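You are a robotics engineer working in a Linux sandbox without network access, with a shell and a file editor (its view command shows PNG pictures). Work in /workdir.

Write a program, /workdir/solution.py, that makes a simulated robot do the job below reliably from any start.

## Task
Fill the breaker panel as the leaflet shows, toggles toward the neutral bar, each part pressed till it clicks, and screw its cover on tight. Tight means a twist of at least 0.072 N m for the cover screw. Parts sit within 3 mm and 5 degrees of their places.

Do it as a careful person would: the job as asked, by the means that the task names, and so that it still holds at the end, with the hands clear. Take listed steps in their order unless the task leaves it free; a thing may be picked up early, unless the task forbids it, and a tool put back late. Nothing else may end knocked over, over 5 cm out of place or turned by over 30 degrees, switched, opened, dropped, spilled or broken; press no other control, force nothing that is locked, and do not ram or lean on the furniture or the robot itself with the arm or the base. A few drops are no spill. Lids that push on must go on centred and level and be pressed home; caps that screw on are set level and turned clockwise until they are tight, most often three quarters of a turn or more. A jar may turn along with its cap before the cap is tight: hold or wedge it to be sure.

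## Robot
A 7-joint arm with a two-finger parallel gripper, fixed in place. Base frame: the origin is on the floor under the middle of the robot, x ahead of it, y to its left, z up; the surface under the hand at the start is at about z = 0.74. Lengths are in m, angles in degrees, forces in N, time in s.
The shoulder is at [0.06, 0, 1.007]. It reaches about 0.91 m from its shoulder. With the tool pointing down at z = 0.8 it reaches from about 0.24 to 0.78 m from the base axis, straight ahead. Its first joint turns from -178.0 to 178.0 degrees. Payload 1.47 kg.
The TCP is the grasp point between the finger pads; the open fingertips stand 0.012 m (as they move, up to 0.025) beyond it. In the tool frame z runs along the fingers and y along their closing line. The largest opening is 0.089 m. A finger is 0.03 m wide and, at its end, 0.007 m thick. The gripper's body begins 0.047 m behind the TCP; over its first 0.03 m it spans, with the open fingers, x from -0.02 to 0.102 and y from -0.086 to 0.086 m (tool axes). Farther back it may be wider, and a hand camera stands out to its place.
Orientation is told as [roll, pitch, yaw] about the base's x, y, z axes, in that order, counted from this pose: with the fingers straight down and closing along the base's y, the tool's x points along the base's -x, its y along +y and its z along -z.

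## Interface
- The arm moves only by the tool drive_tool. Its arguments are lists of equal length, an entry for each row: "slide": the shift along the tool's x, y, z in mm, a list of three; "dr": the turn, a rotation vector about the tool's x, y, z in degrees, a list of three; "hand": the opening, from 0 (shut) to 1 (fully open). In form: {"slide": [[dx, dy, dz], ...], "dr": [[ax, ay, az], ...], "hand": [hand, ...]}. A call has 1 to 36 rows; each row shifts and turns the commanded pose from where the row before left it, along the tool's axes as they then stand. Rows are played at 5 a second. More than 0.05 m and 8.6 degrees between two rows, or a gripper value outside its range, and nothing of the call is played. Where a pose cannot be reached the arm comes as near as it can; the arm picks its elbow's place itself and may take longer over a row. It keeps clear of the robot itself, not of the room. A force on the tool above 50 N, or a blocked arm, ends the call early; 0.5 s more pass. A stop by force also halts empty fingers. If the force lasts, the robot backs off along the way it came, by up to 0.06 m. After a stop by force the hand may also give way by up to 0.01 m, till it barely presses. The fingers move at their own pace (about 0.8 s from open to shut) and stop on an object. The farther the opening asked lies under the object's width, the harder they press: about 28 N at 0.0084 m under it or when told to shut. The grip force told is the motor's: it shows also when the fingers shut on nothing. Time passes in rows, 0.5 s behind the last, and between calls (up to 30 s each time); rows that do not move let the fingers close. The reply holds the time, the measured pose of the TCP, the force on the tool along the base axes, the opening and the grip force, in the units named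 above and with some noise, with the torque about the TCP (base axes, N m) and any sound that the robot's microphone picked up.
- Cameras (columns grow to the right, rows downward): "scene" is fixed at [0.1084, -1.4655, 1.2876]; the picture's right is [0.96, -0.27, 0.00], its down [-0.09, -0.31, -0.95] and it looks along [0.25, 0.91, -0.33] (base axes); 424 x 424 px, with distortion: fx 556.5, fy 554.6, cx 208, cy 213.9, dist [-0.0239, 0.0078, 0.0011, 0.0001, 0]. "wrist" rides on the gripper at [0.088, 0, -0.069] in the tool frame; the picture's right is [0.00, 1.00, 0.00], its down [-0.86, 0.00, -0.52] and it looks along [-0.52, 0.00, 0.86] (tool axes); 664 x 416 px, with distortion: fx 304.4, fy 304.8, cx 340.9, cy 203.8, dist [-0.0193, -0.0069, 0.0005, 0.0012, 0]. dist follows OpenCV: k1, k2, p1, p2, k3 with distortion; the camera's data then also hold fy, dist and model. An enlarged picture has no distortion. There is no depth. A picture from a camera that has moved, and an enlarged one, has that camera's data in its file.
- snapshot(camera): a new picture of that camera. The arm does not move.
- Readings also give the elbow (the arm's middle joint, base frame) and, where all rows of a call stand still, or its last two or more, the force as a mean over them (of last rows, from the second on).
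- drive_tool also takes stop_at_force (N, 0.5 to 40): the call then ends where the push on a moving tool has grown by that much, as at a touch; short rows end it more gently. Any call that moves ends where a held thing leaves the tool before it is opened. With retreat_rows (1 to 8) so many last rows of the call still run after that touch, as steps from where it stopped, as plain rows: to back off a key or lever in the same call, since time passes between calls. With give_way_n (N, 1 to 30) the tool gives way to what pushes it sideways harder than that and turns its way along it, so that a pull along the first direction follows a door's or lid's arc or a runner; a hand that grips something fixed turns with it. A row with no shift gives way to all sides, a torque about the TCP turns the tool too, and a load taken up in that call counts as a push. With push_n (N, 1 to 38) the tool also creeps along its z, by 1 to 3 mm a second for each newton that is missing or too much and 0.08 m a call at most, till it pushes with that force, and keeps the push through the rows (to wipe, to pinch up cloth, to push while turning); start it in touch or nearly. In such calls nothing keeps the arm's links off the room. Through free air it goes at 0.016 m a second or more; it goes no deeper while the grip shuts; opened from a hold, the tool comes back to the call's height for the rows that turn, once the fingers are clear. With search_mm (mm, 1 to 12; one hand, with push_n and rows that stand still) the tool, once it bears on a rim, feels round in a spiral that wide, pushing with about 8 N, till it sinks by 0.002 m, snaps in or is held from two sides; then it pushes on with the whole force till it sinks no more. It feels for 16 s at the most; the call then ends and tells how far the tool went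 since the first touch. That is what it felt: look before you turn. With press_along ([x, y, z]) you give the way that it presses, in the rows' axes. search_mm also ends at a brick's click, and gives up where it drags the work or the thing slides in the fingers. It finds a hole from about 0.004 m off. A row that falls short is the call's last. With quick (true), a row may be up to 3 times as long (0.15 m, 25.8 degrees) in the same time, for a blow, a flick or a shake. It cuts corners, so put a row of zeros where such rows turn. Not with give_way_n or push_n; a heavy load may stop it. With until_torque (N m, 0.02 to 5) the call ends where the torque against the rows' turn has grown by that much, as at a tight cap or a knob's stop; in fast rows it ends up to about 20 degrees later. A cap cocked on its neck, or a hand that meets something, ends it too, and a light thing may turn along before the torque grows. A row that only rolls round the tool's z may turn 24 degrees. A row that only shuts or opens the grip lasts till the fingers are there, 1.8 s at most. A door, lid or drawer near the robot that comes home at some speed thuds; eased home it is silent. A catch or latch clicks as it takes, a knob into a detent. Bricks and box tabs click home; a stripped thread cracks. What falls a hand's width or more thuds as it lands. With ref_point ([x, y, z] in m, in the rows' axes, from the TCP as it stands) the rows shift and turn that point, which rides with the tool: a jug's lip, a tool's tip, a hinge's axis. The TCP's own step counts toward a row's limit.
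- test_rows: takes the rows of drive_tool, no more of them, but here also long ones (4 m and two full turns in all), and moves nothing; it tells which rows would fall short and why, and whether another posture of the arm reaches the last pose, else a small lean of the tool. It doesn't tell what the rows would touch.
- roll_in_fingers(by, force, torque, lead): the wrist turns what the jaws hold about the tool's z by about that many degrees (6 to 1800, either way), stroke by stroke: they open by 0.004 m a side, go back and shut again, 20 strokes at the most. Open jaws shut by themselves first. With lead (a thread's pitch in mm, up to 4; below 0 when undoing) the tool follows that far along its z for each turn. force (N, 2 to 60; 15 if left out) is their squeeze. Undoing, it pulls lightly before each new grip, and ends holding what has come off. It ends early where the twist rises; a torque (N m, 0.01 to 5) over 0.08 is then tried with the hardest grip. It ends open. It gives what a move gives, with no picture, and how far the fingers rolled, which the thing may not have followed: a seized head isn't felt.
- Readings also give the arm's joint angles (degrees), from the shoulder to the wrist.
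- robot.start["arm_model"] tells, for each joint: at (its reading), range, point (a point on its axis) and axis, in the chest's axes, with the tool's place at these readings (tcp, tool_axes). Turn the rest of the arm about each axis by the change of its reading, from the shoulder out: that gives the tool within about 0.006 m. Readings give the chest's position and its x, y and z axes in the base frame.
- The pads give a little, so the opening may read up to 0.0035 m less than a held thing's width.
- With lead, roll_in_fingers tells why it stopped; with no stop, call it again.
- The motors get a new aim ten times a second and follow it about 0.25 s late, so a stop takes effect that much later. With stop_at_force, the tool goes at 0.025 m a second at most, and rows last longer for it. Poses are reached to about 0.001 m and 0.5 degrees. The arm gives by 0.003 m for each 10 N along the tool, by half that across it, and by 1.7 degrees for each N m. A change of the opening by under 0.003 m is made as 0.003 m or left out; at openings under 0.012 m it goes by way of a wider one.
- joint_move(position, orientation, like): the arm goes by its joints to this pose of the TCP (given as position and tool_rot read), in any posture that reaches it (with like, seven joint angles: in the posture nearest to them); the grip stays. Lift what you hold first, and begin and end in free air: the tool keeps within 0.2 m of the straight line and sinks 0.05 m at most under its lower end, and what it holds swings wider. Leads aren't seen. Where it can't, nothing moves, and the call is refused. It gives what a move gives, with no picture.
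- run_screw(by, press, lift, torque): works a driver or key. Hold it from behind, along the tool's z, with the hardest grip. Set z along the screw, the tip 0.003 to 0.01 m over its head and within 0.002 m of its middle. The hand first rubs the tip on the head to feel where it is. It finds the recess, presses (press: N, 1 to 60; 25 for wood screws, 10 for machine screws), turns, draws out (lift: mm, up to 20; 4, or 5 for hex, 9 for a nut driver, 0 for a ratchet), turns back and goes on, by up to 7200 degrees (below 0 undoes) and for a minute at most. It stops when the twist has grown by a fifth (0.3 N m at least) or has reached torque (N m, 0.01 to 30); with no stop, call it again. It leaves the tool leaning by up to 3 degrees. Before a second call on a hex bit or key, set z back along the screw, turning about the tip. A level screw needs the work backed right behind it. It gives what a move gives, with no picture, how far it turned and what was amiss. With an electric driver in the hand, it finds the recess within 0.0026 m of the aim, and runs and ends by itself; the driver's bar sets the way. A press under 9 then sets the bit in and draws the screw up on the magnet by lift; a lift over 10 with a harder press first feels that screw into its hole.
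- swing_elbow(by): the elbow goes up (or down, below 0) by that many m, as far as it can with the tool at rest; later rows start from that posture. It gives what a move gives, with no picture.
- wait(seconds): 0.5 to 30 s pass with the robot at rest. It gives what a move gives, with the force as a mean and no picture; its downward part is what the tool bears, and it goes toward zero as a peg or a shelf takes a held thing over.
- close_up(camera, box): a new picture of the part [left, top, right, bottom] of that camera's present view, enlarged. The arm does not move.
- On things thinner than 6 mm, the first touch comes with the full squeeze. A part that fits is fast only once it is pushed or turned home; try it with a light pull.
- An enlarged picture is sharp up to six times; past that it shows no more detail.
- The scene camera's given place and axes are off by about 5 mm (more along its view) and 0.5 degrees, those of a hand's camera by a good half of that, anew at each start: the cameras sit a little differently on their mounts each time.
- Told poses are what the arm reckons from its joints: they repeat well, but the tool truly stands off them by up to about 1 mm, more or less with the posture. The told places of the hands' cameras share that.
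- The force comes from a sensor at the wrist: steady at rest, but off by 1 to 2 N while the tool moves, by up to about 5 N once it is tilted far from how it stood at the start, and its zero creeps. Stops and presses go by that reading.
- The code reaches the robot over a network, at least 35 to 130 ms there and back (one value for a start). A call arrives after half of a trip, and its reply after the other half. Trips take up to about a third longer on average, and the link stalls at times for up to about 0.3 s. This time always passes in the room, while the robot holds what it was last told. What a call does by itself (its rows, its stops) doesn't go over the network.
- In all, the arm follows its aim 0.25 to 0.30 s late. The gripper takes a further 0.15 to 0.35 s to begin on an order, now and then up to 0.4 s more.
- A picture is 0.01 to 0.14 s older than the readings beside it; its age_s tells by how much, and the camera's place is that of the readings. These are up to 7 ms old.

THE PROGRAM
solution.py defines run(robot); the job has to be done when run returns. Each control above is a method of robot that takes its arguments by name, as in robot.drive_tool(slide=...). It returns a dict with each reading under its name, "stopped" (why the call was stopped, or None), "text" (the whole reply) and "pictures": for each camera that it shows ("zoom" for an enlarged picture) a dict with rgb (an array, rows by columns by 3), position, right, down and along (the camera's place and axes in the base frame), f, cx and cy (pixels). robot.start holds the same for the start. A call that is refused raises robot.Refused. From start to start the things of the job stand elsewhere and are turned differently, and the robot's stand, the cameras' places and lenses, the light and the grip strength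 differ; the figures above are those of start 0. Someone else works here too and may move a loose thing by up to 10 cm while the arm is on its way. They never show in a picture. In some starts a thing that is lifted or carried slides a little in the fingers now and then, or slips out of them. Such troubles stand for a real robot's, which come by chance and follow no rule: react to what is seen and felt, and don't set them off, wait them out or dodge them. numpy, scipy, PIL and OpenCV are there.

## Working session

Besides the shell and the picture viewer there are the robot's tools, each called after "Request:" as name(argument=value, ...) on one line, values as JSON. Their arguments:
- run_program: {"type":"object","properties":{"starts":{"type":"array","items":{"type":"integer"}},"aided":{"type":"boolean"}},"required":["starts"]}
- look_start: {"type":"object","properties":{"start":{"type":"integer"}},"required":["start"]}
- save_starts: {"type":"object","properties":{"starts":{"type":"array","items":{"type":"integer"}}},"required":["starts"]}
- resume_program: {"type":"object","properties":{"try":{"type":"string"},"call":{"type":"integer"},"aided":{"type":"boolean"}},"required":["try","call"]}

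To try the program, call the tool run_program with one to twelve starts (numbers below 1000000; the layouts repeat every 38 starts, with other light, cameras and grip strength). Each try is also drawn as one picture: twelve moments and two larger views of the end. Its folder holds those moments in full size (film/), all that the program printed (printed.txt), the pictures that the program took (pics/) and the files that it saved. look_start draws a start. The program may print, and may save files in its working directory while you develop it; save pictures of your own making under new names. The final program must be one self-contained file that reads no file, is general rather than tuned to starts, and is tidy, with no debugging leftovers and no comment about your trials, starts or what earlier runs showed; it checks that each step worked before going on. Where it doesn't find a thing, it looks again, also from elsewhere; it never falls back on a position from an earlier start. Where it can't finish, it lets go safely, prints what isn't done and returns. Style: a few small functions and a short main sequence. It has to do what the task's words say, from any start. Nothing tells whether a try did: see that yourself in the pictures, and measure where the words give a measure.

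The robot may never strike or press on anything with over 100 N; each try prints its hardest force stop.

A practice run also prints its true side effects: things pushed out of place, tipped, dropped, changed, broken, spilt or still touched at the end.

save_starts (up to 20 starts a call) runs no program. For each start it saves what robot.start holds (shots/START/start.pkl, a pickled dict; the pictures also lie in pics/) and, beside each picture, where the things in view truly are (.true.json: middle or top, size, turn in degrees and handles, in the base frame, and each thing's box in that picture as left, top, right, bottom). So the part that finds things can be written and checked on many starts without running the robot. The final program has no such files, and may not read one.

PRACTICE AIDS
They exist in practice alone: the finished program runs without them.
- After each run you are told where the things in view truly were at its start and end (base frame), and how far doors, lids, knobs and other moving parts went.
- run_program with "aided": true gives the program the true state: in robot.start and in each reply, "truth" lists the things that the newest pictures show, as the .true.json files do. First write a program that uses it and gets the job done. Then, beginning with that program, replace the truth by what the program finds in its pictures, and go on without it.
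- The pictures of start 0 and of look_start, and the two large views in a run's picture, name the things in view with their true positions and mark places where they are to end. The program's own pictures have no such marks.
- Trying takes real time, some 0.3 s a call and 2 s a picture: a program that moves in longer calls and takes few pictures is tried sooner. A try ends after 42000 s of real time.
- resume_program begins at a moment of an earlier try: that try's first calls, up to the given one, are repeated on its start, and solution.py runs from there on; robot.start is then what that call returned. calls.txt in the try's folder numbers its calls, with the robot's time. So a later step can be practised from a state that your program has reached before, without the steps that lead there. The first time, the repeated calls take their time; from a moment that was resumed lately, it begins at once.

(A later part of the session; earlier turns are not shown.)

```bash
cd /workdir; cat src/c_vision.py
```

```text
# ---------------------------------------------------------------- pictures

def ramp(values, none, full):
    return np.clip((values - none) / (full - none), 0, 1)


class View:
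    """A picture of the wrist camera; fix corrects the camera's told place."""

    def __init__(self, picture, fix, hand):
        self.told = frame(np.multiply(picture["position"], 1000), picture["down"], picture["along"])
        self.fix, self.hand = fix, hand
        self.f, self.centre = picture["f"], np.array([picture["cx"], picture["cy"]])
        self.rgb = np.ascontiguousarray(picture["rgb"], np.float32)
        self.smooth = cv2.GaussianBlur(self.rgb, (0, 0), 0.9)
        self.light = cv2.GaussianBlur((self.rgb / 255) ** 2, (0, 0), 0.9)
        self.size = np.array(self.rgb.shape[1::-1])

    @property
    def pose(self):
        return self.told @ self.fix

    @property
    def eye(self):
        return self.pose[:3, 3]

    def pixels(self, points):
        p = at(inv(self.pose), points)
        return p[..., :2] / np.maximum(p[..., 2:], 1) * self.f + self.centre

    def ground(self, pixels, z):
        """Where the rays through the pixels meet the level z."""
        flat = (np.asarray(pixels, float) - self.centre) / self.f
        rays = np.concatenate([flat, np.ones_like(flat[..., :1])], -1) @ self.pose[:3, :3].T
        return self.eye + rays * (z - self.eye[2]) / np.minimum(rays[..., 2:], -1e-3)

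    def scale(self, points):
        """Pixels to a millimetre there."""
        return self.f / at(inv(self.pose), points)[..., 2]

    def cover(self, things, margin=0, above=0):
        """Mask of the pixels that the things take up, without their parts that end under a level."""
        mask = np.zeros(self.rgb.shape[:2], np.uint8)
        for thing in things:
            for solid in thing.shape.solids:
                points = at(thing.pose, solid.points)
                points = points[at(inv(self.pose), points)[:, 2] > 12]
                if len(points) and points[:, 2].max() > above:
                    hull = cv2.convexHull(self.pixels(points).round().astype(np.int32))
                    cv2.fillConvexPoly(mask, hull, 1)
                    if margin:
                        width = 2 * margin * self.scale(points.mean(0))
                        cv2.polylines(mask, [hull], True, 1, int(np.clip(width, 1, 200)))
        return mask > 0

    def free(self):
        """Mask of the pixels that the fingers leave free."""
        return ~self.cover([self.hand], 1.5)

    def tones(self):
        """For each colour a picture of how surely a pixel has it, judged against the table's wood."""
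        red, green, blue = np.log(self.smooth + 12).transpose(2, 0, 1)
        wood = (np.abs(red - green - 0.2) < 0.12) & (np.abs(green - blue - 0.35) < 0.16)
        wood_red, wood_yellow = (np.median(c[wood]) if wood.mean() > 0.1 else usual
                                 for c, usual in ((red - green, 0.18), (green - blue, 0.3)))
        redder, yellower = red - green - wood_red, green - blue - wood_yellow
        light = green - np.percentile(green[self.free], 85)
        tones = {"red": ramp(redder, 0.15, 0.3) * ramp(yellower - 0.4 * redder, -0.05, -0.15),
                 "blue": ramp(yellower, -0.45, -0.6),
                 "green": ramp(redder, -0.35, -0.5) * ramp(yellower, -0.3, -0.15)}
        plain = np.clip(1 - sum(tones.values()), 0, 1)
        grey = ramp(yellower, -0.1, -0.17) * plain
        tones["dark"] = np.maximum(grey * ramp(light, -0.4, -0.6), plain * ramp(light, -1.1, -1.4))
        tones["white"] = grey * ramp(light, -0.7, -0.45)
        tones["wood"] = np.clip(1 - sum(tones.values()), 0, 1)
        return {name: tone * self.free for name, tone in tones.items()}

    def sample(self, image, pixels):
        grid = np.asarray(pixels, np.float32)
        flat = grid.reshape(len(grid), -1, 2)
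        values = cv2.remap(np.asarray(image, np.float32), flat, None, cv2.INTER_LINEAR)
        return values.reshape(grid.shape[:-1] + np.shape(image)[2:])

    def sees(self, points, things=()):
        if not len(points):
            return np.zeros(0, bool)
        seen = self.sample(self.free, self.pixels(points)) > 0.99
        for thing in things:
            back = inv(thing.pose)
            seen &= ~thing.shape.hides(at(back, points), at(back, self.eye))
        return seen


def edge_pieces(view, thing, others):
    """The visible pieces of a thing's outline, in its own frame."""
    lines = thing.shape.outline(at(inv(thing.pose), view.eye))
    middles, halves, _ = pieces(lines, 7)
    seen = view.sees(at(thing.pose, middles), [thing, *others])
    return middles[seen], halves[seen]


def edges_near(view, middles, halves, span):
    """The edge within span of each piece: its pixel, the direction across it, and its strength up to 1."""
    pixels = view.pixels(middles)
    along = view.pixels(middles + halves) - pixels
    across = along[:, ::-1] * [1, -1] / (np.linalg.norm(along, axis=1, keepdims=True) + 1e-9)
    scale = view.scale(middles.mean(0))
    stride = max(0.5, scale / 8)
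    count = int(np.ceil(span * scale / stride))
    offsets = np.arange(-count - 3, count + 4) * stride
    grid = (pixels[:, None, None] + along[:, None, None] * np.linspace(-0.8, 0.8, 7)[:, None]
            + across[:, None, None] * offsets[:, None, None])
    colours = view.sample(view.light, grid).mean(2)
    step = np.linalg.norm(colours[:, 4:] - colours[:, :-4], axis=2)
    low, peak, high = step[:, :-2], step[:, 1:-1], step[:, 2:]
    contrast = (peak >= np.maximum(low, high)) * peak / (colours[:, 3:-3].mean(2) + 0.02)
    places = offsets[3:-3] + stride * np.clip((high - low) / (4 * peak - 2 * low - 2 * high + 1e-9), -0.5, 0.5)
    best = np.arange(len(pixels)), (np.sqrt(contrast) * np.exp(-0.5 * (places / offsets[-2]) ** 2)).argmax(1)
    return pixels + across * places[best][:, None], across, ramp(contrast[best], 0, 0.45)


def edge_quality(views, thing, others=(), span=0.8):
    """The share of a thing's visible outline that the pictures bear out."""
    shares = []
    for view in views:
        middles, halves = edge_pieces(view, thing, others)
        if len(middles) >= 6:
            shares += list(edges_near(view, at(thing.pose, middles), halves @ thing.pose[:3, :3].T, span)[2])
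    return np.mean(shares) if shares else 0.0


def fit(thing, views, slack, others=(), spans=(4, 2, 1), axes=None):
    """Moves a thing till its outline lies on the pictures' edges, and tells how well it does.

    slack tells how far it may shift along and turn about the axes (the base's if None).
    """
    slack = np.array(slack, float)
    loose, x = np.nonzero(slack)[0], np.zeros(6)
    pivot, first = shift(*thing.middle), thing.pose
    pivot[:3, :3] = np.eye(3) if axes is None else axes[:3, :3]

    def apply(values):
        x[loose] = values
        thing.pose = pivot @ motion(x) @ inv(pivot) @ first

    def misfit(values):
        apply(values)
        parts = [((view.pixels(at(thing.pose, middles)) - found) * across).sum(1) * weight
                 for view, middles, found, across, weight in matches]
        return np.concatenate(parts + [values / slack[loose]])

    for span in spans:
        matches = []
        for view in views:
            middles, halves = edge_pieces(view, thing, others)
            if len(middles) >= 6:
                found, across, strength = edges_near(view, at(thing.pose, middles), halves @ thing.pose[:3, :3].T, span)
                matches.append((view, middles, found, across, strength / view.scale(thing.middle) / (0.3 * span)))
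        apply(least_squares(misfit, x[loose], loss="cauchy", x_scale=slack[loose], max_nfev=15).x)
    return edge_quality(views, thing, others)


ON_TABLE = (10, 10, 0, 0, 0, 10)


def likeness_at(view, thing, maps, zoom, reach):
    """Slides a drawing of the thing over the maps; gives the best likeness and the shift in pixels."""
    eye = at(inv(thing.pose), view.eye)
    pad = int(np.clip(1.5 * thing.shape.radius * view.scale(thing.middle) * zoom, 8, 80)) + 4
    corner = (view.pixels(thing.middle) * zoom).round().astype(int) - pad
    drawing = np.zeros((2 * pad + 1, 2 * pad + 1, 2), np.float32)
    for solid in sorted(thing.shape.solids, key=lambda s: -np.linalg.norm(s.corners.mean(0) - eye)):
        outline = (view.pixels(at(thing.pose, solid.corners)) * zoom - corner) * 16
        cv2.fillConvexPoly(drawing, cv2.convexHull(outline.astype(np.int32)), (not solid.dark, solid.dark), shift=4)
    halo = cv2.dilate(drawing.max(2), np.ones((7, 7)))[..., None]
    side = 2 * (pad + reach) + 1
    window = cv2.warpAffine(maps, np.c_[np.eye(2), reach - corner], (side, side))
    scores = (cv2.matchTemplate(window, drawing, cv2.TM_CCORR)
              - cv2.matchTemplate(np.maximum(window, 0), halo - drawing, cv2.TM_CCORR) * 0.6)
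    _, best, _, where = cv2.minMaxLoc(scores / (drawing.sum() + 1))
    return best, (np.array(where) - reach) / zoom


def match(view, guess, mask, reach, headings):
    """Turns a guess by each of the headings and slides it; gives the thing that fits best, and its likeness."""
    zoom = min(1.0, 28 / guess.shape.radius / view.scale(guess.middle))
    maps = (1.4 * np.dstack([view.tones[KINDS[guess.kind].colour], view.tones["dark"]]) - 0.4) * mask[..., None]
    maps = cv2.warpAffine(cv2.GaussianBlur(maps, (0, 0), 0.4 / zoom), np.eye(2, 3) * zoom,
                          (view.size * zoom).astype(int))
    guesses = [guess.turned(angle) for angle in headings]
    for keep, step in ((4, 4), (2, 2), (1, 0)):
        found = []
        for thing in guesses:
            likeness, offset = likeness_at(view, thing, maps, zoom, int(reach * view.scale(guess.middle) * zoom) + 2)
            middle = view.ground(view.pixels(thing.middle) + offset, thing.middle[2])
            found.append((thing.moved(shift(*middle - thing.middle)), likeness))
        found, reach = sorted(found, key=lambda pair: -pair[1])[:keep], reach / 3
        guesses = [thing.turned(side * step) for thing, _ in found for side in (-1, 0, 1)]
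    return found[0]


def blobs(view, mask, least):
    """Patches of the mask of at least so many square millimetres: their areas and places on the table."""
    _, _, stats, middles = cv2.connectedComponentsWithStats(mask.astype(np.uint8))
    for area, middle in zip(stats[1:, cv2.CC_STAT_AREA], middles[1:]):
        place = view.ground(middle, TABLE + 12)
        if area >= least * view.scale(place) ** 2:
            yield area / view.scale(place) ** 2, place - 12 * UP


def spot(views, kind, others, table, near=None):
    """The best thing of a kind that the views show on the table among the others, or None."""
    shape, colour, rests = KINDS[kind]
    masks = [view.free & view.cover([table]) & ~view.cover(others, 2) for view in views]
    seeds = [(area, place, view, mask) for view, mask in zip(views, masks)
             for area, place in blobs(view, (view.tones[colour] > 0.5) & mask, shape.radius ** 2 / 10)]
    seeds.sort(key=lambda seed: -seed[0] if near is None else np.linalg.norm(seed[1] - near) - seed[0] / 30)
    best, most = None, 1.6
    for _, place, view, mask in seeds[:6]:
        for rest in rests:
            thing, likeness = match(view, resting(kind, rest, place), mask, 0.7 * shape.radius, range(0, 360, 12))
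            if likeness > 0.2:
                quality = fit(thing, views, ON_TABLE, others, spans=(5, 3, 1.5))
                if likeness + 2 * quality > most:
                    best, most = thing, likeness + 2 * quality
                    thing.note = (round(likeness, 2), round(float(quality), 2))
        if most > 2.2:
            break
    return best


def leaflet_in(view, panel):
    """The leaflet that stands behind the panel."""
    guess = Thing("leaflet", LEAFLET, panel.pose @ shift(180, 20))
    leaflet, _ = match(view, guess, view.free & ~view.cover([panel]), 90, range(-12, 13, 4))
    return leaflet if fit(leaflet, [view], ON_TABLE, [panel], spans=(12, 6, 3, 1.5)) > 0.6 else None


def table_in(views, panel):
    """The part of the table top that was seen, as the room over it."""
    chart = Chart(panel.pose, (-450, 400), (-750, 750), 4.0)
    wood = chart.draw(views, lambda view: view.tones["wood"])[0] > 0.5
    corners = chart.points[ndimage.binary_opening(wood, np.ones((16, 16)))]
    corners = corners[ConvexHull(corners[:, :2]).vertices]
    return Thing("table", Shape([Solid(np.vstack([corners, corners + 30 * UP]))]), np.eye(4))


def clutter_in(views, known, table):
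    """Whatever else lies on the table, as rows of blocks that are about as high as they are wide."""
    def busy(view):
        grey = np.log(view.smooth[..., 1] + 40)
        return (np.abs(grey - cv2.GaussianBlur(grey, (0, 0), 2)) > 0.028) & ~view.cover(known, 8)

    chart = Chart(shift(z=8) @ known[0].pose, (-450, 400), (-750, 750), 1.5)
    mask = chart.draw(views, busy)[0] > 0.5
    mask[mask] = table.shape.distance(chart.points[mask] + 10 * UP) < -10
    patches, count = ndimage.label(ndimage.binary_closing(mask, np.ones((7, 7))))
    for number in range(1, count + 1):
        points = chart.points[patches == number]
        along = np.linalg.svd(points - points.mean(0), full_matrices=False)[2][0]
        pose = frame([*points.mean(0)[:2], TABLE], along, UP)
        x, y, _ = at(inv(pose), points).T
        if np.ptp(y) > 40:
            slices = [np.abs(y - middle) < 11 for middle in np.arange(y.min() + 10, y.max() + 10, 20)]
            yield Thing("clutter", Shape([cuboid((x[s].min() - 1, x[s].max() + 1), (y[s].min() - 1, y[s].max() + 1),
                                                 (0, np.clip(np.ptp(x[s]), 18, 32))) for s in slices]), pose)


def specks(chart, views, others, above=0):
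    """How much each cell of a chart stands out from the lines and areas around it."""
    total, count = np.zeros(chart.points.shape[:2]), np.zeros(chart.points.shape[:2])
    lines = [np.ones(size, np.uint8) for size in ((1, int(10 / chart.cell) * 2 + 1), (int(10 / chart.cell) * 2 + 1, 1))]
    for view in views:
        pixels = view.pixels(chart.points)
        image = view.sample(np.log(view.smooth[..., 2] + 30), pixels)
        opened = np.maximum(*[cv2.morphologyEx(image, cv2.MORPH_OPEN, line) for line in lines])
        closed = np.minimum(*[cv2.morphologyEx(image, cv2.MORPH_CLOSE, line) for line in lines])
        seen = view.sample(view.free & ~view.cover(others, 2, above), pixels) > 0.99
        total, count = total + seen * (closed - opened), count + seen
    return total / np.maximum(count, 1)


class Chart:
    """A level grid of cells for views from above; rows run along its frame's y, columns along x."""

    def __init__(self, pose, x, y, cell):
        self.pose, self.cell = pose @ shift(x[0], y[0]), cell
        xs, ys = np.meshgrid(np.arange(0, x[1] - x[0], cell), np.arange(0, y[1] - y[0], cell))
        self.points = at(self.pose, np.dstack([xs, ys, 0 * xs]))

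    def cells(self, points):
        return at(inv(self.pose), points)[..., :2] / self.cell

    def draw(self, views, image_of):
        """Takes each cell from the view that looks most steeply onto it; also tells which were seen."""
        chart, nearest = None, np.full(self.points.shape[:2], np.inf)
        for view in views:
            pixels = view.pixels(self.points)
            values = view.sample(image_of(view), pixels)
            off = np.linalg.norm((self.points - view.eye)[..., :2], axis=2)
            take = (view.sample(view.free, pixels) > 0.99) & (off < nearest)
            chart = np.zeros_like(values) if chart is None else chart
            chart[take], nearest[take] = values[take], off[take]
        return chart, np.isfinite(nearest)

    def match(self, image, patches, headings):
        """The pose and likeness where a drawing of coloured patches, the first the largest, fits best."""
        middle, best = patches[0][0].mean(0) * [1, 1, 0], (None, -1.0)
        half = np.ceil(np.ptp(patches[0][0], axis=0)[:2] / 2 / self.cell).astype(int)
        drawing = np.zeros((2 * half[1] + 1, 2 * half[0] + 1, 3), np.float32)
        drawing[:] = patches[0][1]
        for corners, colour in patches[1:]:
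            outline = ((corners - middle)[:, :2] / self.cell + half) * 16
            cv2.fillConvexPoly(drawing, outline.round().astype(np.int32), colour, shift=4)
        side = int(np.hypot(*image.shape[:2]))
        for angle in headings:
            warp = cv2.getRotationMatrix2D((image.shape[1] / 2, image.shape[0] / 2), float(angle), 1)
            warp[:, 2] += (side - np.array(image.shape[1::-1])) / 2
            turned = cv2.warpAffine(image, warp, (side, side))
            _, likeness, _, corner = cv2.minMaxLoc(cv2.matchTemplate(turned, drawing, cv2.TM_CCOEFF_NORMED))
            if likeness > best[1]:
                x, y = cv2.invertAffineTransform(warp) @ [*(corner + half), 1] * self.cell
                best = self.pose @ shift(x, y) @ turn(z=angle) @ shift(*-middle), likeness
        return best


def panel_in(view, near=None):
    """The panel's pose by its row of copper contacts, or None."""
    if near is None:
        chart, headings = Chart(shift(z=TABLE + SOCKET), (100, 850), (-600, 700), 3.0), range(0, 180, 4)
    else:
        chart, headings = Chart(near @ shift(z=SOCKET), (-70, 70), (-135, 135), 1.0), range(-6, 7, 2)
    image, _ = chart.draw([view], lambda v: v.smooth)
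    warmth = np.clip(image[..., :1] - image[..., 2:], 0, None).repeat(3, axis=2)
    patches = [(rectangle((-33, 33), (-92, 92), 0), (0, 0, 0))] + [(c, (1, 1, 1)) for c in CONTACTS]
    pose, likeness = chart.match(warmth, patches, headings)
    if likeness < 0.55:
        return None
    trough, bare = (view.sample(view.smooth, view.pixels(at(pose, [[x, y, 17] for y in range(-40, 41, 10)]))).mean()
                    for x in (TROUGH, -TROUGH))
    return shift(z=-SOCKET) @ pose @ turn(z=180 if near is None and trough > bare else 0)


def calibrate(panel, views):
    """Fits the panel's pose and the camera's true place to the views; tells the misfit that is left."""
    marks = np.vstack([rectangle((-30, 30), (-85, 85), SOCKET), [[0, POST, RIM], [0, -POST, RIM]]])
    first, sightings = panel.pose, []
    for view in views:
        seen = Thing("panel", PANEL, panel_in(view, first))
        if seen.pose is not None and fit(seen, [view], (5, 5, 8, 1, 1, 2), spans=(3, 2, 1, 0.6)) > 0.85:
            sightings.append((view, view.pixels(at(seen.pose, marks))))
    if len(sightings) < 4:
        return np.inf

    def misfit(x):
        panel.pose = first @ motion([*x[:3], 0, 0, x[3]])
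        views[0].fix[:] = motion(x[4:])
        parts = [(view.pixels(at(panel.pose, marks)) - pixels).ravel() / view.scale(panel.middle)
                 for view, pixels in sightings]
        return np.concatenate(parts + [0.6 * x[2:3], 0.6 * x[4:] / [2, 2, 4, 0.3, 0.3, 0.3]])

    return np.sqrt(np.mean(misfit(least_squares(misfit, np.zeros(10)).x) ** 2))
```

```bash
cd /workdir; cat src/d_arm.py src/e_bench.py dev/survey.py dev/lib.py dev/t_spot.py
```

```text
# ---------------------------------------------------------------- the arm

class Kinematics:
    """The arm's joints, from the model that the robot tells."""

    def __init__(self, start):
        model = start["arm_model"]
        chest = shift(*np.multiply(start["chest position"], 1000))
        chest[:3, :3] = np.transpose(start["chest axes"])
        self.zero = np.radians(model["at"])
        self.low, self.high = np.radians(model["range"]).T + [[0.06], [-0.06]]
        self.points = at(chest, np.multiply(model["point"], 1000))
        self.axes = np.array([unit(chest[:3, :3] @ axis) for axis in model["axis"]])
        self.tool = chest @ frame(np.multiply(model["tcp"], 1000), *model["tool_axes"][1:])

    def forward(self, joints):
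        """The tool's pose, and a point and the direction of each joint's axis."""
        T, points, axes = np.eye(4), np.zeros((7, 3)), np.zeros((7, 3))
        for i, change in enumerate(joints - self.zero):
            points[i], axes[i] = at(T, self.points[i]), T[:3, :3] @ self.axes[i]
            T[:3, :3] = T[:3, :3] @ cv2.Rodrigues(self.axes[i] * change)[0]
            T[:3, 3] = points[i] - T[:3, :3] @ self.points[i]
        return T @ self.tool, points, axes

    def follow(self, goal, joints, relax=0):
        """The joint angles near the given ones that reach the goal, or None."""
        rest = joints
        for step in range(relax + 20):
            T, points, axes = self.forward(joints)
            error = np.r_[(goal - T)[:3, 3] / 250, cv2.Rodrigues(goal[:3, :3] @ T[:3, :3].T)[0].ravel()]
            if step >= relax and np.abs(error).max() < 1e-3:
                return joints
            J = np.vstack([cross(axes, T[:3, 3] - points).T / 250, axes.T])
            back = J.T @ inv(J @ J.T + (2e-4 + 0.02 * error @ error) * np.eye(6))
            change = back @ error + (step < relax) * 0.4 * (np.eye(7) - back @ J) @ (rest - joints)
            joints = np.clip(joints + change / max(1, 2 * np.abs(change).max()), self.low, self.high)
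        return None

    def posture(self, goal):
        """Joint angles that reach the goal with the elbow up, or None."""
        wrist = at(goal, [0, 0, -247]) - self.points[0]
        if np.linalg.norm(wrist) > 720:
            return None
        swing = np.arctan2(wrist[1], wrist[0])
        side = np.array([-np.sin(swing), np.cos(swing), 0])
        roll = np.arctan2(-goal[:3, 0] @ side, -goal[:3, 1] @ side)
        for last in (roll, -roll) if abs(roll) > 2.2 else (roll,):
            joints = self.follow(goal, np.array([swing, 0, 0, 1.7, 0, 1.6, np.clip(last, -2.8, 2.8)]), relax=6)
            if joints is not None:
                return joints
        return None


def tucked(joints, share):
    """A posture that far on the way to one with the hand high and near."""
    return joints + share * (np.array([joints[0], -0.3, 0, 1.5, 0, 1.8, joints[6]]) - joints)


class Arm:
    """The robot's moves; aim is the commanded pose, pose the measured one, load a held thing in the tool frame."""

    def __init__(self, robot):
        self.robot, self.kinematics, self.load = robot, Kinematics(robot.start), None
        self.read(robot.start)
        self.aim, self.opening = self.pose, self.width

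    def read(self, reply):
        self.pose = shift(*np.multiply(reply["position"], 1000))
        self.pose[:3, :3] = Rotation.from_euler("xyz", reply["tool_rot"], degrees=True).as_matrix() @ DOWN[:3, :3]
        self.width, self.joints = 1000 * reply["grip_width"], np.radians(reply["joint angles"])
        self.force, self.moment = np.array(reply.get("mean force", reply["force"])), np.array(reply["moment"])
        self.stopped, self.text = reply["stopped"], reply["text"]

    def drive(self, poses, **options):
        """Goes through the poses, a row for each; tells why it was stopped, if it was."""
        for first in range(0, len(poses), 36):
            slides, turns = [], []
            for goal in poses[first:first + 36]:
                step = inv(self.aim) @ goal
                slides.append(step[:3, 3].round(1).tolist())
                turns.append(rotvec(step).round(1).tolist())
                self.aim = self.aim @ shift(*slides[-1]) @ turn(*turns[-1])
            hand = [min(1.0, self.opening / 89)] * len(slides)
            self.read(self.robot.drive_tool(slide=slides, dr=turns, hand=hand, **options))
            if self.stopped:
                self.aim = self.pose
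                break
        return self.stopped

    def move(self, goal, step=30.0, **options):
        return self.drive(between(self.aim, goal, step), **options)

    def grip(self, opening):
        self.opening = opening
        self.drive([self.aim] * 2)

    def jump(self, joints):
        """Goes by the joints or, where the robot refuses that, by rows along the same way."""
        goal = self.kinematics.forward(joints)[0]
        angles = Rotation.from_matrix((goal @ DOWN)[:3, :3]).as_euler("xyz", degrees=True)
        try:
            self.read(self.robot.joint_move(position=(goal[:3, 3] / 1000).tolist(), orientation=angles.tolist(),
                                            like=np.degrees(joints).tolist()))
            self.aim = self.pose if self.stopped else goal
        except self.robot.Refused:
            count = 2 + int(3 * np.abs(joints - self.joints).max())
            marks = [self.aim] + [self.kinematics.forward(q)[0] for q in np.linspace(self.joints, joints, count)[1:]]
            self.drive([pose for pair in zip(marks, marks[1:]) for pose in between(*pair)])
        if self.stopped or gap(self.pose, goal)[0] > 8:
            self.aim = self.pose
            raise Trouble(f"the arm did not get there: {self.stopped}")

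    def room(self, joints, obstacles):
        """The least gap that the hand, its load and the wrist keep in a posture."""
        pose, points, _ = self.kinematics.forward(joints)
        movers = [hand_at(pose, self.width), Thing("wrist", WRIST, shift(*points[5]))]
        movers += [self.load.moved(pose)] if self.load else []
        return min(clearance(mover, obstacles) for mover in movers)

    def way_is_clear(self, stops, obstacles):
        margin = min(15.0, self.room(stops[0], obstacles) - 2, self.room(stops[-1], obstacles) - 2)
        for first, last in zip(stops, stops[1:]):
            count = 2 + int(np.abs(last - first) @ [20, 20, 10, 15, 8, 8, 4])
            if any(self.room(joints, obstacles) < margin for joints in np.linspace(first, last, count)[1:]):
                return False
        return True

    def travel(self, joints, obstacles):
        """Goes to a posture by the lowest way that keeps clear of the obstacles."""
        for shares in sorted(itertools.product((0, 0.15, 0.4, 1), repeat=2), key=sum):
            stops = [tucked(end, share) for end, share in zip((self.joints, joints), shares) if share] + [joints]
            if self.way_is_clear([self.joints] + stops, obstacles):
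                for stop in stops:
                    self.jump(stop)
                return
        raise Trouble("no clear way for the arm")


# ---------------------------------------------------------------- looking

STAND = Thing("stand", Shape([cuboid((-200, 150), 130, (0, 750)), cuboid((-30, 150), 90, (750, 1060))]), np.eye(4))


class Bench:
    """The arm, its camera, and all that is known to be on the table."""

    def __init__(self, robot):
        self.robot, self.arm, self.fix = robot, Arm(robot), np.eye(4)
        self.lens = robot.start["pictures"]["wrist"]
        self.mount = inv(self.arm.pose) @ View(self.lens, self.fix, None).told
        self.panel, self.things = None, [STAND]

    def obstacles(self, but=None):
        return [thing for thing in self.things if thing is not but]

    def picture(self, target=None, half=None):
        """A picture of all that lies within half of the target, or of the whole view."""
        size = np.array(self.lens["rgb"].shape[1::-1])
        low, high = np.zeros(2), size
        if target is not None:
            seen = at(inv(self.arm.pose @ self.mount @ self.fix), target)
            middle = self.lens["f"] * seen[:2] / seen[2] + [self.lens["cx"], self.lens["cy"]]
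            span = size * np.clip(self.lens["f"] * half / seen[2] / size[1], 0.08, 0.5)
            low = np.clip(middle - span, 0, size - 2 * span)
            high = low + 2 * span
        reply = self.robot.close_up(camera="wrist", box=np.r_[low, high].round().astype(int).tolist())
        return View(reply["pictures"]["zoom"], self.fix, hand_at(self.arm.pose, self.arm.width))

    def viewpoints(self, target, distance, bearing, lean):
        """Tool poses that see the target in the free part of the picture, the best first.

        The camera sits on the side of the hand that bearing gives and looks down, leaning by lean toward the hand.
        """
        outward = turn(z=heading(target - self.arm.kinematics.points[0]))
        sight = self.mount @ turn(x=13) @ shift(z=distance)
        options = itertools.product((0, 12, -12, 24, 36, 48), (0, 20, -20, 45, -45, 90, -90, 180))
        for tilt, spin in sorted(options, key=lambda option: 2 * abs(option[0]) + abs(option[1])):
            axes = outward @ turn(y=-tilt) @ inv(outward) @ turn(z=bearing + spin) @ turn(y=lean)
            yield shift(*target) @ axes @ frame([0, 0, 0], [-1, 0, 0], -UP) @ inv(sight)

    def look(self, target, half, distance, bearing=None, lean=0, aside=(0, 0, 0)):
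        """Takes the camera over the target, or that far aside of it, for a picture of it."""
        bearing = heading(self.arm.pose[:3, 0]) if bearing is None else bearing
        for pose in self.viewpoints(target + aside, distance, bearing, lean):
            joints = self.arm.kinematics.posture(pose)
            if joints is not None and self.arm.room(joints, self.things) > 25:
                self.arm.travel(joints, self.things)
                return self.picture(target, half)
        raise Trouble("no place to look from")


def find_panel(bench):
    """Finds the panel, and learns the camera's true place from several views of it."""
    pose = panel_in(bench.picture())
    for bearing in (0, -45, 45):
        if pose is None:
            pose = panel_in(bench.look(at(turn(z=bearing), [520, 0, TABLE]), 400, 480, bearing))
    if pose is None:
        raise Trouble("the panel is not in sight")
    panel = bench.panel = Thing("panel", PANEL, pose)
    behind = Thing("leaflet", Shape([cuboid((200, 500), 330, (0, 280))]), pose)
    bench.things += [panel, behind]
    facing = heading(pose[:3, 0])
    views = [bench.look(at(pose, [0, 0, 20]), 125, distance, facing + side, lean, aside * pose[:3, 1])
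             for side, distance, lean, aside in ((90, 230, 28, 0), (0, 250, 0, 110), (0, 250, 0, -110), (0, 250, -22, 0),
                                                 (-90, 330, -12, 0), (-90, 230, 28, 0))]
    print(calibrate(panel, views))
    return views
import pickle, time
def dump(v): return dict(told=v.told, f=v.f, centre=v.centre, rgb=v.rgb.astype(np.uint8), hand=v.hand.pose)
def run(robot):
    b=Bench(robot)
    views=find_panel(b)
    P=b.panel.pose
    lf=b.look(at(P,[200,20,30]),190,400,heading(P[:3,0]),-20)
    b.arm.grip(0)
    sv=[]
    for x,y in ((-130,350),(90,350),(90,-30),(-130,-30),(-130,-410),(90,-410)):
        sv.append(b.look(at(P,[x,y,10]),150,420,heading(P[:3,0])))
    pickle.dump(dict(panel=P,fix=b.fix,cal=[dump(v) for v in views],survey=[dump(v) for v in sv],leaflet=dump(lf),mount=b.mount),open('survey.pkl','wb'))
import pickle,time,glob,json,sys,os
exec(''.join(open(f).read() for f in sorted(glob.glob('/workdir/src/*.py'))))
def mk(d,fix,w=89):
    T=d['told']; return View(dict(position=T[:3,3]/1000,down=T[:3,1],along=T[:3,2],f=d['f'],cx=d['centre'][0],cy=d['centre'][1],rgb=d['rgb']),fix,hand_at(d['hand'],d.get('w',w)))
def draw(v,things,scale=1):
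    im=cv2.resize(v.rgb.astype(np.uint8)[:,:,::-1],None,fx=scale,fy=scale,interpolation=cv2.INTER_CUBIC)
    for t in things:
        m,h=edge_pieces(v,t,[])
        for a,b in zip(v.pixels(at(t.pose,m-h)),v.pixels(at(t.pose,m+h))):
            cv2.line(im,tuple((((a+.5)*scale-.5)*16).round().astype(int)),tuple((((b+.5)*scale-.5)*16).round().astype(int)),(0,255,0) if t.kind!='other' else (255,0,255),1,cv2.LINE_AA,4)
    return im
def sheet(ims,n,out='/tmp/a.png',s=1):
    ims=[cv2.resize(i,None,fx=s,fy=s,interpolation=cv2.INTER_AREA) for i in ims]
    h=max(i.shape[0] for i in ims);w=max(i.shape[1] for i in ims)
    M=np.zeros((h*((len(ims)+n-1)//n),w*n,3),np.uint8)
    for k,i in enumerate(ims): M[k//n*h:k//n*h+i.shape[0],k%n*w:k%n*w+i.shape[1]]=i
    cv2.imwrite(out,M)
def survey(s):
    f=sorted(glob.glob(f'/workdir/runs/*_start{s}/survey.pkl'))[-1]; d=pickle.load(open(f,'rb'))
    fix=np.eye(4); cal=[mk(x,fix) for x in d['cal']]; sv=[mk(x,fix,0) for x in d['survey']]
    p=Thing('panel',PANEL,pickle.load(open('/workdir/dev/panels.pkl','rb'))[s]); p.pose[2,3]=740; calibrate(p,cal+([sv[2]] if len(cal)<6 else [])); survey.leaflet=mk(d['leaflet'],fix) if 'leaflet' in d else None
    return p,cal,sv

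def truth(s):
    out={}
    for c in ('scene','wrist'):
        for t in json.load(open(f'/workdir/shots/{s}/pics/000_{c}.true.json'))['things']: out[tuple(t['centre'])]=t
    return list(out.values())
def dims(make,p0,cases,spans=(1.5,1,.6,.6),free=(1,1,0,0,0,1)):
    """cases: list of (view, pose, others); make(params)->(lines, occluding shape or None). Fits params and a small pose change per case."""
    p=np.array(p0,float); n=len(p); fr=np.nonzero(free)[0]; X=np.zeros((len(cases),6))
    for span in spans:
        lines,occ=make(p); lines=np.array(lines,float); mid,half,idx=pieces(lines,7); frac=np.linalg.norm(mid-lines[idx,0],axis=1)/np.linalg.norm(lines[idx,1]-lines[idx,0],axis=1); M=[]
        for k,(v,pose,others) in enumerate(cases):
            P=pose@motion(X[k]); ok=v.sees(at(P,mid),others+([Thing('x',occ,P)] if occ else []))
            if ok.sum()<6: continue
            f,ac,w=edges_near(v,at(P,mid[ok]),half[ok]@P[:3,:3].T,span); M.append((k,ok,f,ac,w/v.scale(P[:3,3])/(.3*span)))
        def res(x):
            L=np.array(make(x[:n],True)[0] if make.__code__.co_argcount>1 else make(x[:n])[0],float); m=L[idx,0]+(L[idx,1]-L[idx,0])*frac[:,None]; X[:,fr]=x[n:].reshape(len(cases),-1)
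            return np.concatenate([((cases[k][0].pixels(at(cases[k][1]@motion(X[k]),m[ok]))-f)*ac).sum(1)*w for k,ok,f,ac,w in M]+[(x[:n]-p0)/3,x[n:]/2])
        x=least_squares(res,np.r_[p,X[:,fr].ravel()],loss='cauchy',max_nfev=12).x; res(x); p=x[:n]
    return p,X
exec(open('/workdir/dev/lib.py').read())
ims=[]; out=pickle.load(open('dev/scenes.pkl','rb')) if os.path.exists('dev/scenes.pkl') else {}
for s in map(int,sys.argv[1:]):
    p,cal,sv=survey(s); th=[p]; t=time.time()
    lf=leaflet_in(survey.leaflet or sv[2],p)
    if lf is None: print('no leaflet'); lf=Thing('leaflet',LEAFLET,p.pose@shift(215,20))
    th.append(lf); table=table_in(sv,p)
    for k in ['cover','red','red','red','blue','blue','green','white','bar']:
        x=spot(sv,k,th,table)
        if x is None: print(s,k,'MISSING'); continue
        th.append(x)
    cl=list(clutter_in(sv,th,table))
    err=[min(np.linalg.norm(x.middle[:2]-np.multiply(t['centre'],1000)[:2]) for x in th[1:]) for t in truth(s) if 'screw' not in t['name']]
    print(s,round(time.time()-t,1),at(inv(p.pose),lf.pose[:3,3]).round(),' '.join(f'{x.kind[0]}{x.note[0]:.2f}/{x.note[1]:.2f}'+'^'*int(x.pose[2,2]>.9) for x in th[2:]),len(cl),np.round(err).astype(int).tolist())
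    out[s]=[(x.kind,x.pose,[o.corners for o in x.shape.solids] if x.kind in('clutter','table') else None) for x in th+cl+[table]]
    c=Chart(p.pose@turn(z=-90)@shift(z=8),(-620,700),(-320,290),1.5)
    im=c.draw(sv,lambda v:v.rgb)[0][:,:,::-1].astype(np.uint8).copy()
    for x in th[1:]+cl+[table]:
        for o in x.shape.solids: cv2.polylines(im,[cv2.convexHull(c.cells(at(x.pose,o.corners)).round().astype(np.int32))],True,(0,255,0),1)
    sp=specks(c,sv,th+cl); sp=cv2.GaussianBlur(sp,(0,0),2); sp*= (table.shape.distance(c.points.reshape(-1,3)+10*UP)<-5).reshape(sp.shape)
    pk=np.argwhere((sp==ndimage.maximum_filter(sp,11))&(sp>.05)); pk=sorted(pk,key=lambda k:-sp[tuple(k)])[:5]
    for k in pk: cv2.circle(im,tuple(k[::-1]),12,(255,0,255),1)
    T=[np.multiply(t['centre'],1000) for t in truth(s) if 'cover screw' in t['name']]
    print('    specks',[f"{sp[tuple(k)]:.2f}"+'*'*int(any(np.linalg.norm(c.points[tuple(k)]-t)<12 for t in T)) for k in pk])
    ims.append(im[::-1])
pickle.dump(out,open('dev/scenes.pkl','wb'))
sheet(ims,3,s=.72)
```

```bash
cd /workdir; cat dev/exp1.py; ls runs/016_start9 runs/020_start9; cat runs/016_start9/calls.txt | tail -30; cat shots/9/pics/000_wrist.true.json | head -60
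```

```text
def say(tag,r,a=None):
    print(tag,'t',r['clock'],np.round(np.array(r['position'])*1000,1).tolist(),r['tool_rot'],'F',r.get('mean force',r['force']),'M',r['moment'],'w',r['grip_width'],r['grip_force'],r['stopped'],
      [l for l in r['text'].split('\n') if not l.startswith(('clock','position','tool_rot','force','mean force','moment','grip_','joint','elbow','chest'))])
BOX=shift(535.7,-29.8,740)@turn(z=-.23)
CAM=frame([88,0,-69],[-.8562,0,-.5166],[-.5166,0,.8562])
def view(t,dist,az,tilt):
    return shift(*t)@turn(z=az)@turn(y=tilt)@shift(z=dist)@frame([0,0,0],[-1,0,0],[0,0,-1])@inv(CAM)
def zoom(a,t,half):
    v=at(inv(a.pose@CAM),t); w=a.robot.start['pictures']['wrist'] if 'wrist' in a.robot.start['pictures'] else dict(cx=335,cy=205,f=304)
    u=w['cx']+w['f']*v[0]/v[2]; vv=w['cy']+w['f']*v[1]/v[2]; h=w['f']*half/v[2]
    return a.robot.close_up(camera='wrist',box=[int(max(0,u-h)),int(max(0,vv-h*.626)),int(min(664,u+h)),int(min(416,vv+h*.626))])
def szoom(a,t,half,sc):
    v=np.array([sc['right'],sc['down'],sc['along']])@(np.array(t)/1000-sc['position'])
    u=sc['cx']+sc['f']*v[0]/v[2]; w=sc['cy']+sc['f']*v[1]/v[2]; h=sc['f']*half/1000/v[2]
    a.robot.close_up(camera='scene',box=[int(u-h),int(w-h),int(u+h),int(w+h)])
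def up(z): return shift(z=z)
runs/016_start9:
calls.txt
film
film.png
pics
printed.txt
solution.py

runs/020_start9:
calls.txt
film
film.png
pics
printed.txt
solution.py
survey.pkl
29 42.5 s close_up
30 44.3 s drive_tool
31 46.0 s drive_tool
32 47.2 s drive_tool
33 49.1 s joint_move
34 50.5 s drive_tool
35 50.6 s close_up
36 53.1 s drive_tool
37 54.6 s drive_tool
38 56.6 s drive_tool
39 59.0 s drive_tool
40 60.5 s drive_tool
41 62.2 s drive_tool
42 63.9 s drive_tool
43 67.8 s joint_move
44 67.9 s close_up
45 69.5 s drive_tool
46 71.2 s drive_tool
47 72.5 s drive_tool
48 73.6 s drive_tool
49 75.2 s drive_tool
50 76.8 s drive_tool
51 76.9 s close_up
52 78.6 s drive_tool
53 80.6 s drive_tool
54 82.7 s drive_tool
55 85.0 s drive_tool
56 86.8 s drive_tool
57 88.4 s drive_tool
58 88.5 s close_up
{"time_s": 0.0, "things": [{"name": "panel cover", "centre": [0.453, 0.23, 0.75], "size": [0.25, 0.19, 0.021], "yaw": -179.0, "tilt": 0, "foot_top_z": [0.74, 0.761], "box": [448, -18, 645, 179]}, {"name": "fifteen amp breaker", "centre": [0.624, -0.488, 0.752], "size": [0.025, 0.072, 0.072], "yaw": 89.0, "tilt": 90, "foot_top_z": [0.74, 0.765], "box": [46, 182, 102, 227]}, {"name": "twenty amp breaker", "centre": [0.347, 0.041, 0.752], "size": [0.025, 0.072, 0.072], "yaw": 47.0, "tilt": 90, "foot_top_z": [0.74, 0.765], "box": [378, -25, 450, 46]}, {"name": "thirty amp breaker", "centre": [0.401, -0.44, 0.752], "size": [0.025, 0.072, 0.072], "yaw": 23.0, "tilt": 90, "foot_top_z": [0.74, 0.765], "box": [-1, 31, 75, 97]}, {"name": "blank filler", "centre": [0.493, -0.224, 0.77], "size": [0.025, 0.072, 0.061], "yaw": -93.0, "tilt": 0, "foot_top_z": [0.74, 0.801], "box": [182, 98, 222, 159]}, {"name": "twenty amp breaker", "centre": [0.334, -0.432, 0.752], "size": [0.025, 0.072, 0.072], "yaw":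 103.0, "tilt": 90, "foot_top_z": [0.74, 0.765], "box": [-6, -17, 61, 37]}, {"name": "fifteen amp breaker", "centre": [0.33, -0.081, 0.752], "size": [0.025, 0.072, 0.072], "yaw": 108.0, "tilt": 90, "foot_top_z": [0.74, 0.765], "box": [273, -25, 339, 23]}, {"name": "twenty amp breaker", "centre": [0.671, -0.021, 0.752], "size": [0.025, 0.072, 0.072], "yaw": -144.0, "tilt": 90, "foot_top_z": [0.74, 0.765], "box": [323, 207, 370, 247]}, {"name": "neutral bar", "centre": [0.656, 0.196, 0.746], "size": [0.1, 0.012, 0.016], "yaw": -163.0, "tilt": 90, "foot_top_z": [0.74, 0.752], "box": [469, 191, 486, 244]}, {"name": "cover screw", "centre": [0.659, -0.231, 0.744], "size": [0.009, 0.009, 0.018], "yaw": -164.0, "tilt": 79, "foot_top_z": [0.737, 0.75], "box": [225, 214, 233, 225]}, {"name": "cover screw", "centre": [0.352, -0.196, 0.743], "size": [0.009, 0.009, 0.018], "yaw": -169.0, "tilt": 80, "foot_top_z": [0.736, 0.751], "box": [202, 2, 215, 18]}]}
```

View /workdir/start0/pics/000_scene.png

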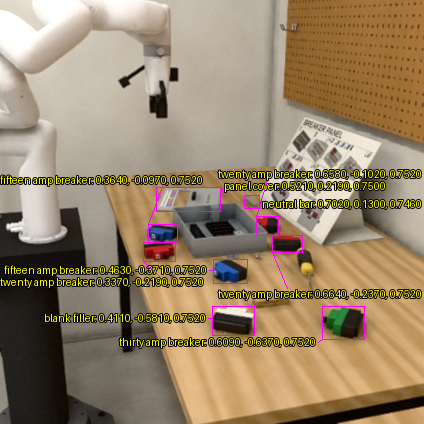

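```bash
cd /workdir; time python3 dev/t_spot.py 9 13 15 16 17 18
```

```text
9 11.2 [214. -55.   0.] c0.71/1.00^ r0.81/0.94 r0.81/0.87 r0.84/0.78 b0.86/0.93 b0.82/0.88 g0.87/0.91 w0.74/0.82^ b0.71/0.73 4 [1, 1, 1, 0, 1, 1, 1, 1, 1]
    specks ['0.29', '0.27', '0.24', '0.24*', '0.23']
13 12.0 [171. -25.   0.] c0.73/1.00^ r0.69/0.88 r0.67/0.85 r0.77/0.80 b0.77/0.84 b0.85/0.87 g0.82/0.91 w0.82/0.87 b0.55/0.82 2 [1, 1, 1, 0, 1, 1, 1, 2, 2]
    specks ['0.35*', '0.33*', '0.23', '0.19', '0.17']
15 12.7 [210. -19.   0.] c0.78/0.99^ r0.79/0.88 r0.76/0.76 r0.83/0.84 b0.82/0.84 b0.62/0.74^ g0.75/0.86 w0.72/0.82 b0.80/0.65 2 [1, 1, 1, 1, 0, 0, 1, 1, 2, 3]
    specks ['0.34*', '0.32', '0.30*', '0.17', '0.17']
16 14.2 [181. 102.   0.] c0.71/1.00^ r0.80/0.83 r0.71/0.83 r0.77/0.73 b0.81/0.91 b0.67/0.74 g0.75/0.85 w0.86/0.72 b0.79/0.70 3 [1, 1, 1, 0, 0, 0, 1, 1, 2, 2]
    specks ['0.30', '0.27', '0.25', '0.23*', '0.21']
17 11.0 [210.  60.   0.] c0.61/1.00^ r0.74/0.80 r0.80/0.79 r0.79/0.81 b0.52/0.85 b0.47/0.82 g0.76/0.83 w0.81/0.83 b0.76/0.54 4 [1, 1, 1, 1, 1, 1, 1, 2, 2]
    specks ['0.31*', '0.30', '0.23*', '0.23', '0.23']
18 10.3 [201.  -5.   0.] c0.80/1.00^ r0.69/0.85 r0.83/0.81 r0.81/0.83 b0.80/0.74 b0.83/0.89 g0.86/0.90 w0.88/0.88 b0.72/0.63 2 [1, 1, 0, 0, 1, 0, 1, 1, 3, 3]
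    specks ['0.39', '0.37', '0.34*', '0.32*', '0.27']
real	1m21.433s
user	1m22.364s
sys	0m0.553s
```

View /tmp/a.png

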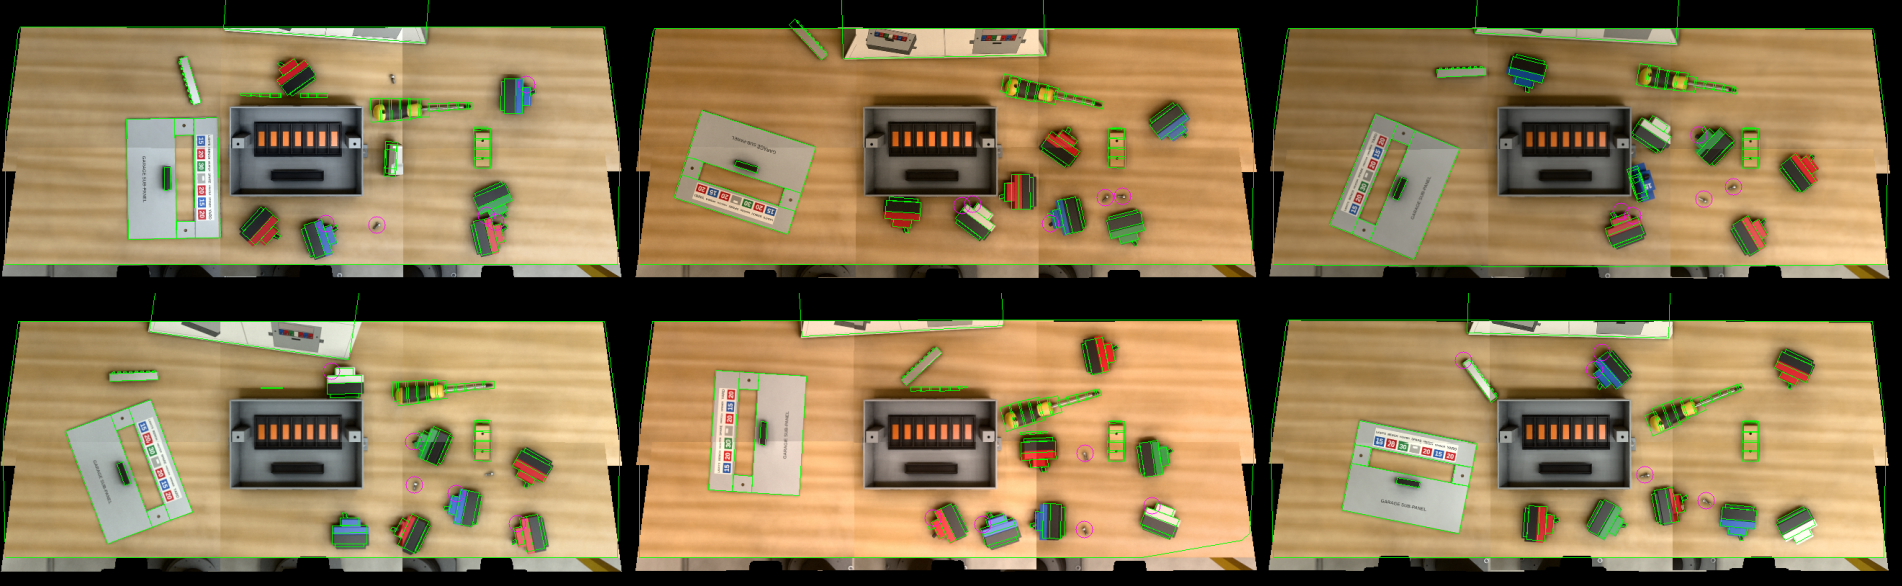

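```bash
cd /workdir; ls runs/020_start9/pics | head -30; cat runs/020_start9/calls.txt | head -12; cat runs/020_start9/pics/$(ls runs/020_start9/pics | grep json | tail -1); echo; tail -30 runs/016_start9/printed.txt | cut -c1-330; du -sh runs; df -h /workdir | tail -1
```

```text
000_scene.json
000_scene.png
000_wrist.json
000_wrist.png
001_zoom.json
001_zoom.png
004_zoom.json
004_zoom.png
006_zoom.json
006_zoom.png
008_zoom.json
008_zoom.png
011_zoom.json
011_zoom.png
014_zoom.json
014_zoom.png
016_zoom.json
016_zoom.png
019_zoom.json
019_zoom.png
022_zoom.json
022_zoom.png
025_zoom.json
025_zoom.png
027_zoom.json
027_zoom.png
030_zoom.json
030_zoom.png
032_zoom.json
032_zoom.png
1 0.1 s close_up
2 7.8 s joint_move
3 7.9 s close_up
4 10.7 s joint_move
5 10.8 s close_up
6 12.8 s joint_move
7 12.9 s close_up
8 15.1 s joint_move
9 15.2 s close_up
10 20.4 s joint_move
11 20.5 s close_up
12 22.3 s joint_move
{"position": [0.6258, -0.4399, 1.1697], "right": [-0.003, -1.0, -0.0019], "down": [-0.9755, 0.0025, 0.22], "along": [-0.22, 0.0025, -0.9755], "f": 557.1, "cx": 327.0, "cy": 339.0, "age_s": 0.03}
 [ 7.1000e-01  0.0000e+00 -7.1000e-01  7.6998e+02]
 [ 0.0000e+00  0.0000e+00  0.0000e+00  1.0000e+00]]
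at t 7.7 [626.1, 186.8, 770.5] [-0.1, 45.0, -163.1] F [0.0, 0.0, -0.1] M [0.04, 0.02, 0.03] w 0.0324 0.0 None []
grip t 9.3 [626.2, 187.0, 769.5] [-0.1, 45.0, -163.1] F [-0.18, 0.1, 0.04] M [0.04, 0.01, 0.03] w 0.0159 27.9 None []
w t 14.3 [652.8, 179.3, 876.5] [-0.1, -20.8, -162.9] F [0.01, -0.05, -0.17] M [0.0, -0.01, -0.02] w 0.0159 27.9 None []
set t 16.9 [656.4, 180.6, 860.0] [-0.1, -20.7, -162.9] F [-0.1, 0.0, -0.4] M [-0.02, -0.02, -0.01] w 0.0159 27.8 None []
open t 19.2 [657.0, 181.5, 860.3] [-0.1, -20.5, -162.9] F [0.13, -0.06, 0.02] M [0.01, -0.03, -0.01] w 0.034 0.1 None []
at t 27.5 [640.4, 170.7, 839.3] [0.1, -45.1, -73.1] F [0.2, -0.1, 0.0] M [-0.01, -0.01, 0.01] w 0.034 0.1 None []
grip t 29.2 [640.4, 170.7, 839.2] [0.1, -45.1, -73.1] F [0.32, -0.06, 0.12] M [0.01, 0.02, -0.01] w 0.0 22.1 None []
set t 36.1 [639.1, 148.3, 767.6] [0.7, 45.0, -72.5] F [-2.7, -1.9, 5.6] M [0.0, 0.13, 0.0] w 0.0 22.6 stopped in row 3: the force on the tool changed by as much as was asked; the commanded pose now lies on the row's line, as far along as the tool got ["stopped in row 3: the force on the tool changed by as much as was asked; the 
grip t 46.0 [620.3, 200.1, 772.1] [-0.1, 0.0, -73.2] F [0.0, 0.05, 0.2] M [0.0, 0.0, 0.0] w 0.0 23.0 None []
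push4 t 53.1 [457.7, -29.1, 787.8] [0.1, 0.0, -90.3] F [-0.1, -0.2, 0.3] M [0.03, 0.01, 0.0] w 0.0 22.9 stopped in row 8: the force on the tool changed by as much as was asked; the commanded pose now lies on the row's line, as far along as the tool got ["stopped in row 8: the force on the tool changed by as much as was asked; th
[ 0.4 -0.   9.1]
push12 t 54.6 [457.7, -29.2, 787.8] [0.1, 0.0, -90.3] F [-0.5, -0.3, 0.8] M [0.04, 0.04, 0.0] w 0.0 23.2 stopped in row 4: the force on the tool changed by as much as was asked; the commanded pose now lies on the row's line, as far along as the tool got ["stopped in row 4: the force on the tool changed by as much as was asked; t
[ 0.3 -0.   9.1]
push25 t 56.6 [457.9, -29.3, 788.0] [0.3, 0.1, -90.2] F [-0.2, -0.2, 1.1] M [0.03, 0.02, 0.0] w 0.0 22.5 stopped in row 7: the force on the tool changed by as much as was asked; the commanded pose now lies on the row's line, as far along as the tool got ["stopped in row 7: the force on the tool changed by as much as was asked; t
[0.2 0.2 8.9]
push38 t 59.0 [457.9, -29.3, 787.9] [0.1, 0.1, -90.2] F [-1.0, -0.2, 1.6] M [0.04, 0.0, 0.01] w 0.0 22.5 stopped in row 8: the force on the tool changed by as much as was asked; the commanded pose now lies on the row's line, as far along as the tool got ["stopped in row 8: the force on the tool changed by as much as was asked; t
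[0.2 0.2 9. ]
grip t 71.2 [492.7, -228.5, 810.7] [0.0, 0.0, 87.1] F [0.09, -0.21, 0.22] M [0.02, 0.0, 0.0] w 0.0381 27.4 None []
w t 73.6 [492.7, -228.1, 910.1] [0.0, 0.0, 87.1] F [0.08, 0.11, -0.13] M [-0.04, 0.04, 0.0] w 0.0381 27.8 None []
push4 t 78.6 [535.2, -34.7, 820.7] [0.0, 0.2, 89.7] F [0.0, -0.1, -0.2] M [0.0, 0.04, 0.0] w 0.0381 27.6 stopped in row 5: the force on the tool changed by as much as was asked; the commanded pose now lies on the row's line, as far along as the tool got ["stopped in row 5: the force on the tool changed by as much as was asked; t
[-0.1  0.5 -3.6]
push12 t 80.6 [535.5, -34.5, 817.8] [0.1, 0.1, 89.8] F [-0.2, 0.0, 1.0] M [0.02, 0.04, 0.0] w 0.0381 28.0 stopped in row 7: the force on the tool changed by as much as was asked; the commanded pose now lies on the row's line, as far along as the tool got ["stopped in row 7: the force on the tool changed by as much as was asked; 
[-0.3  0.2 -0.7]
push25 t 82.7 [535.1, -34.8, 816.6] [0.4, 0.0, 90.0] F [-4.5, -0.9, 2.6] M [0.02, 0.02, 0.0] w 0.0381 27.9 stopped in row 8: the force on the tool changed by as much as was asked; the commanded pose now lies on the row's line, as far along as the tool got ['heard: snap', "stopped in row 8: the force on the tool changed by as muc
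[0.  0.6 0.5]
push38 t 85.0 [535.2, -34.8, 816.5] [0.5, 0.0, 90.0] F [-15.9, -0.6, 29.6] M [0.1, 0.42, 0.03] w 0.0381 27.4 None []
[0.  0.5 0.6]
77.57353854179382
544M	runs
/dev/vda        252G  2.0G   80G   3% /
```

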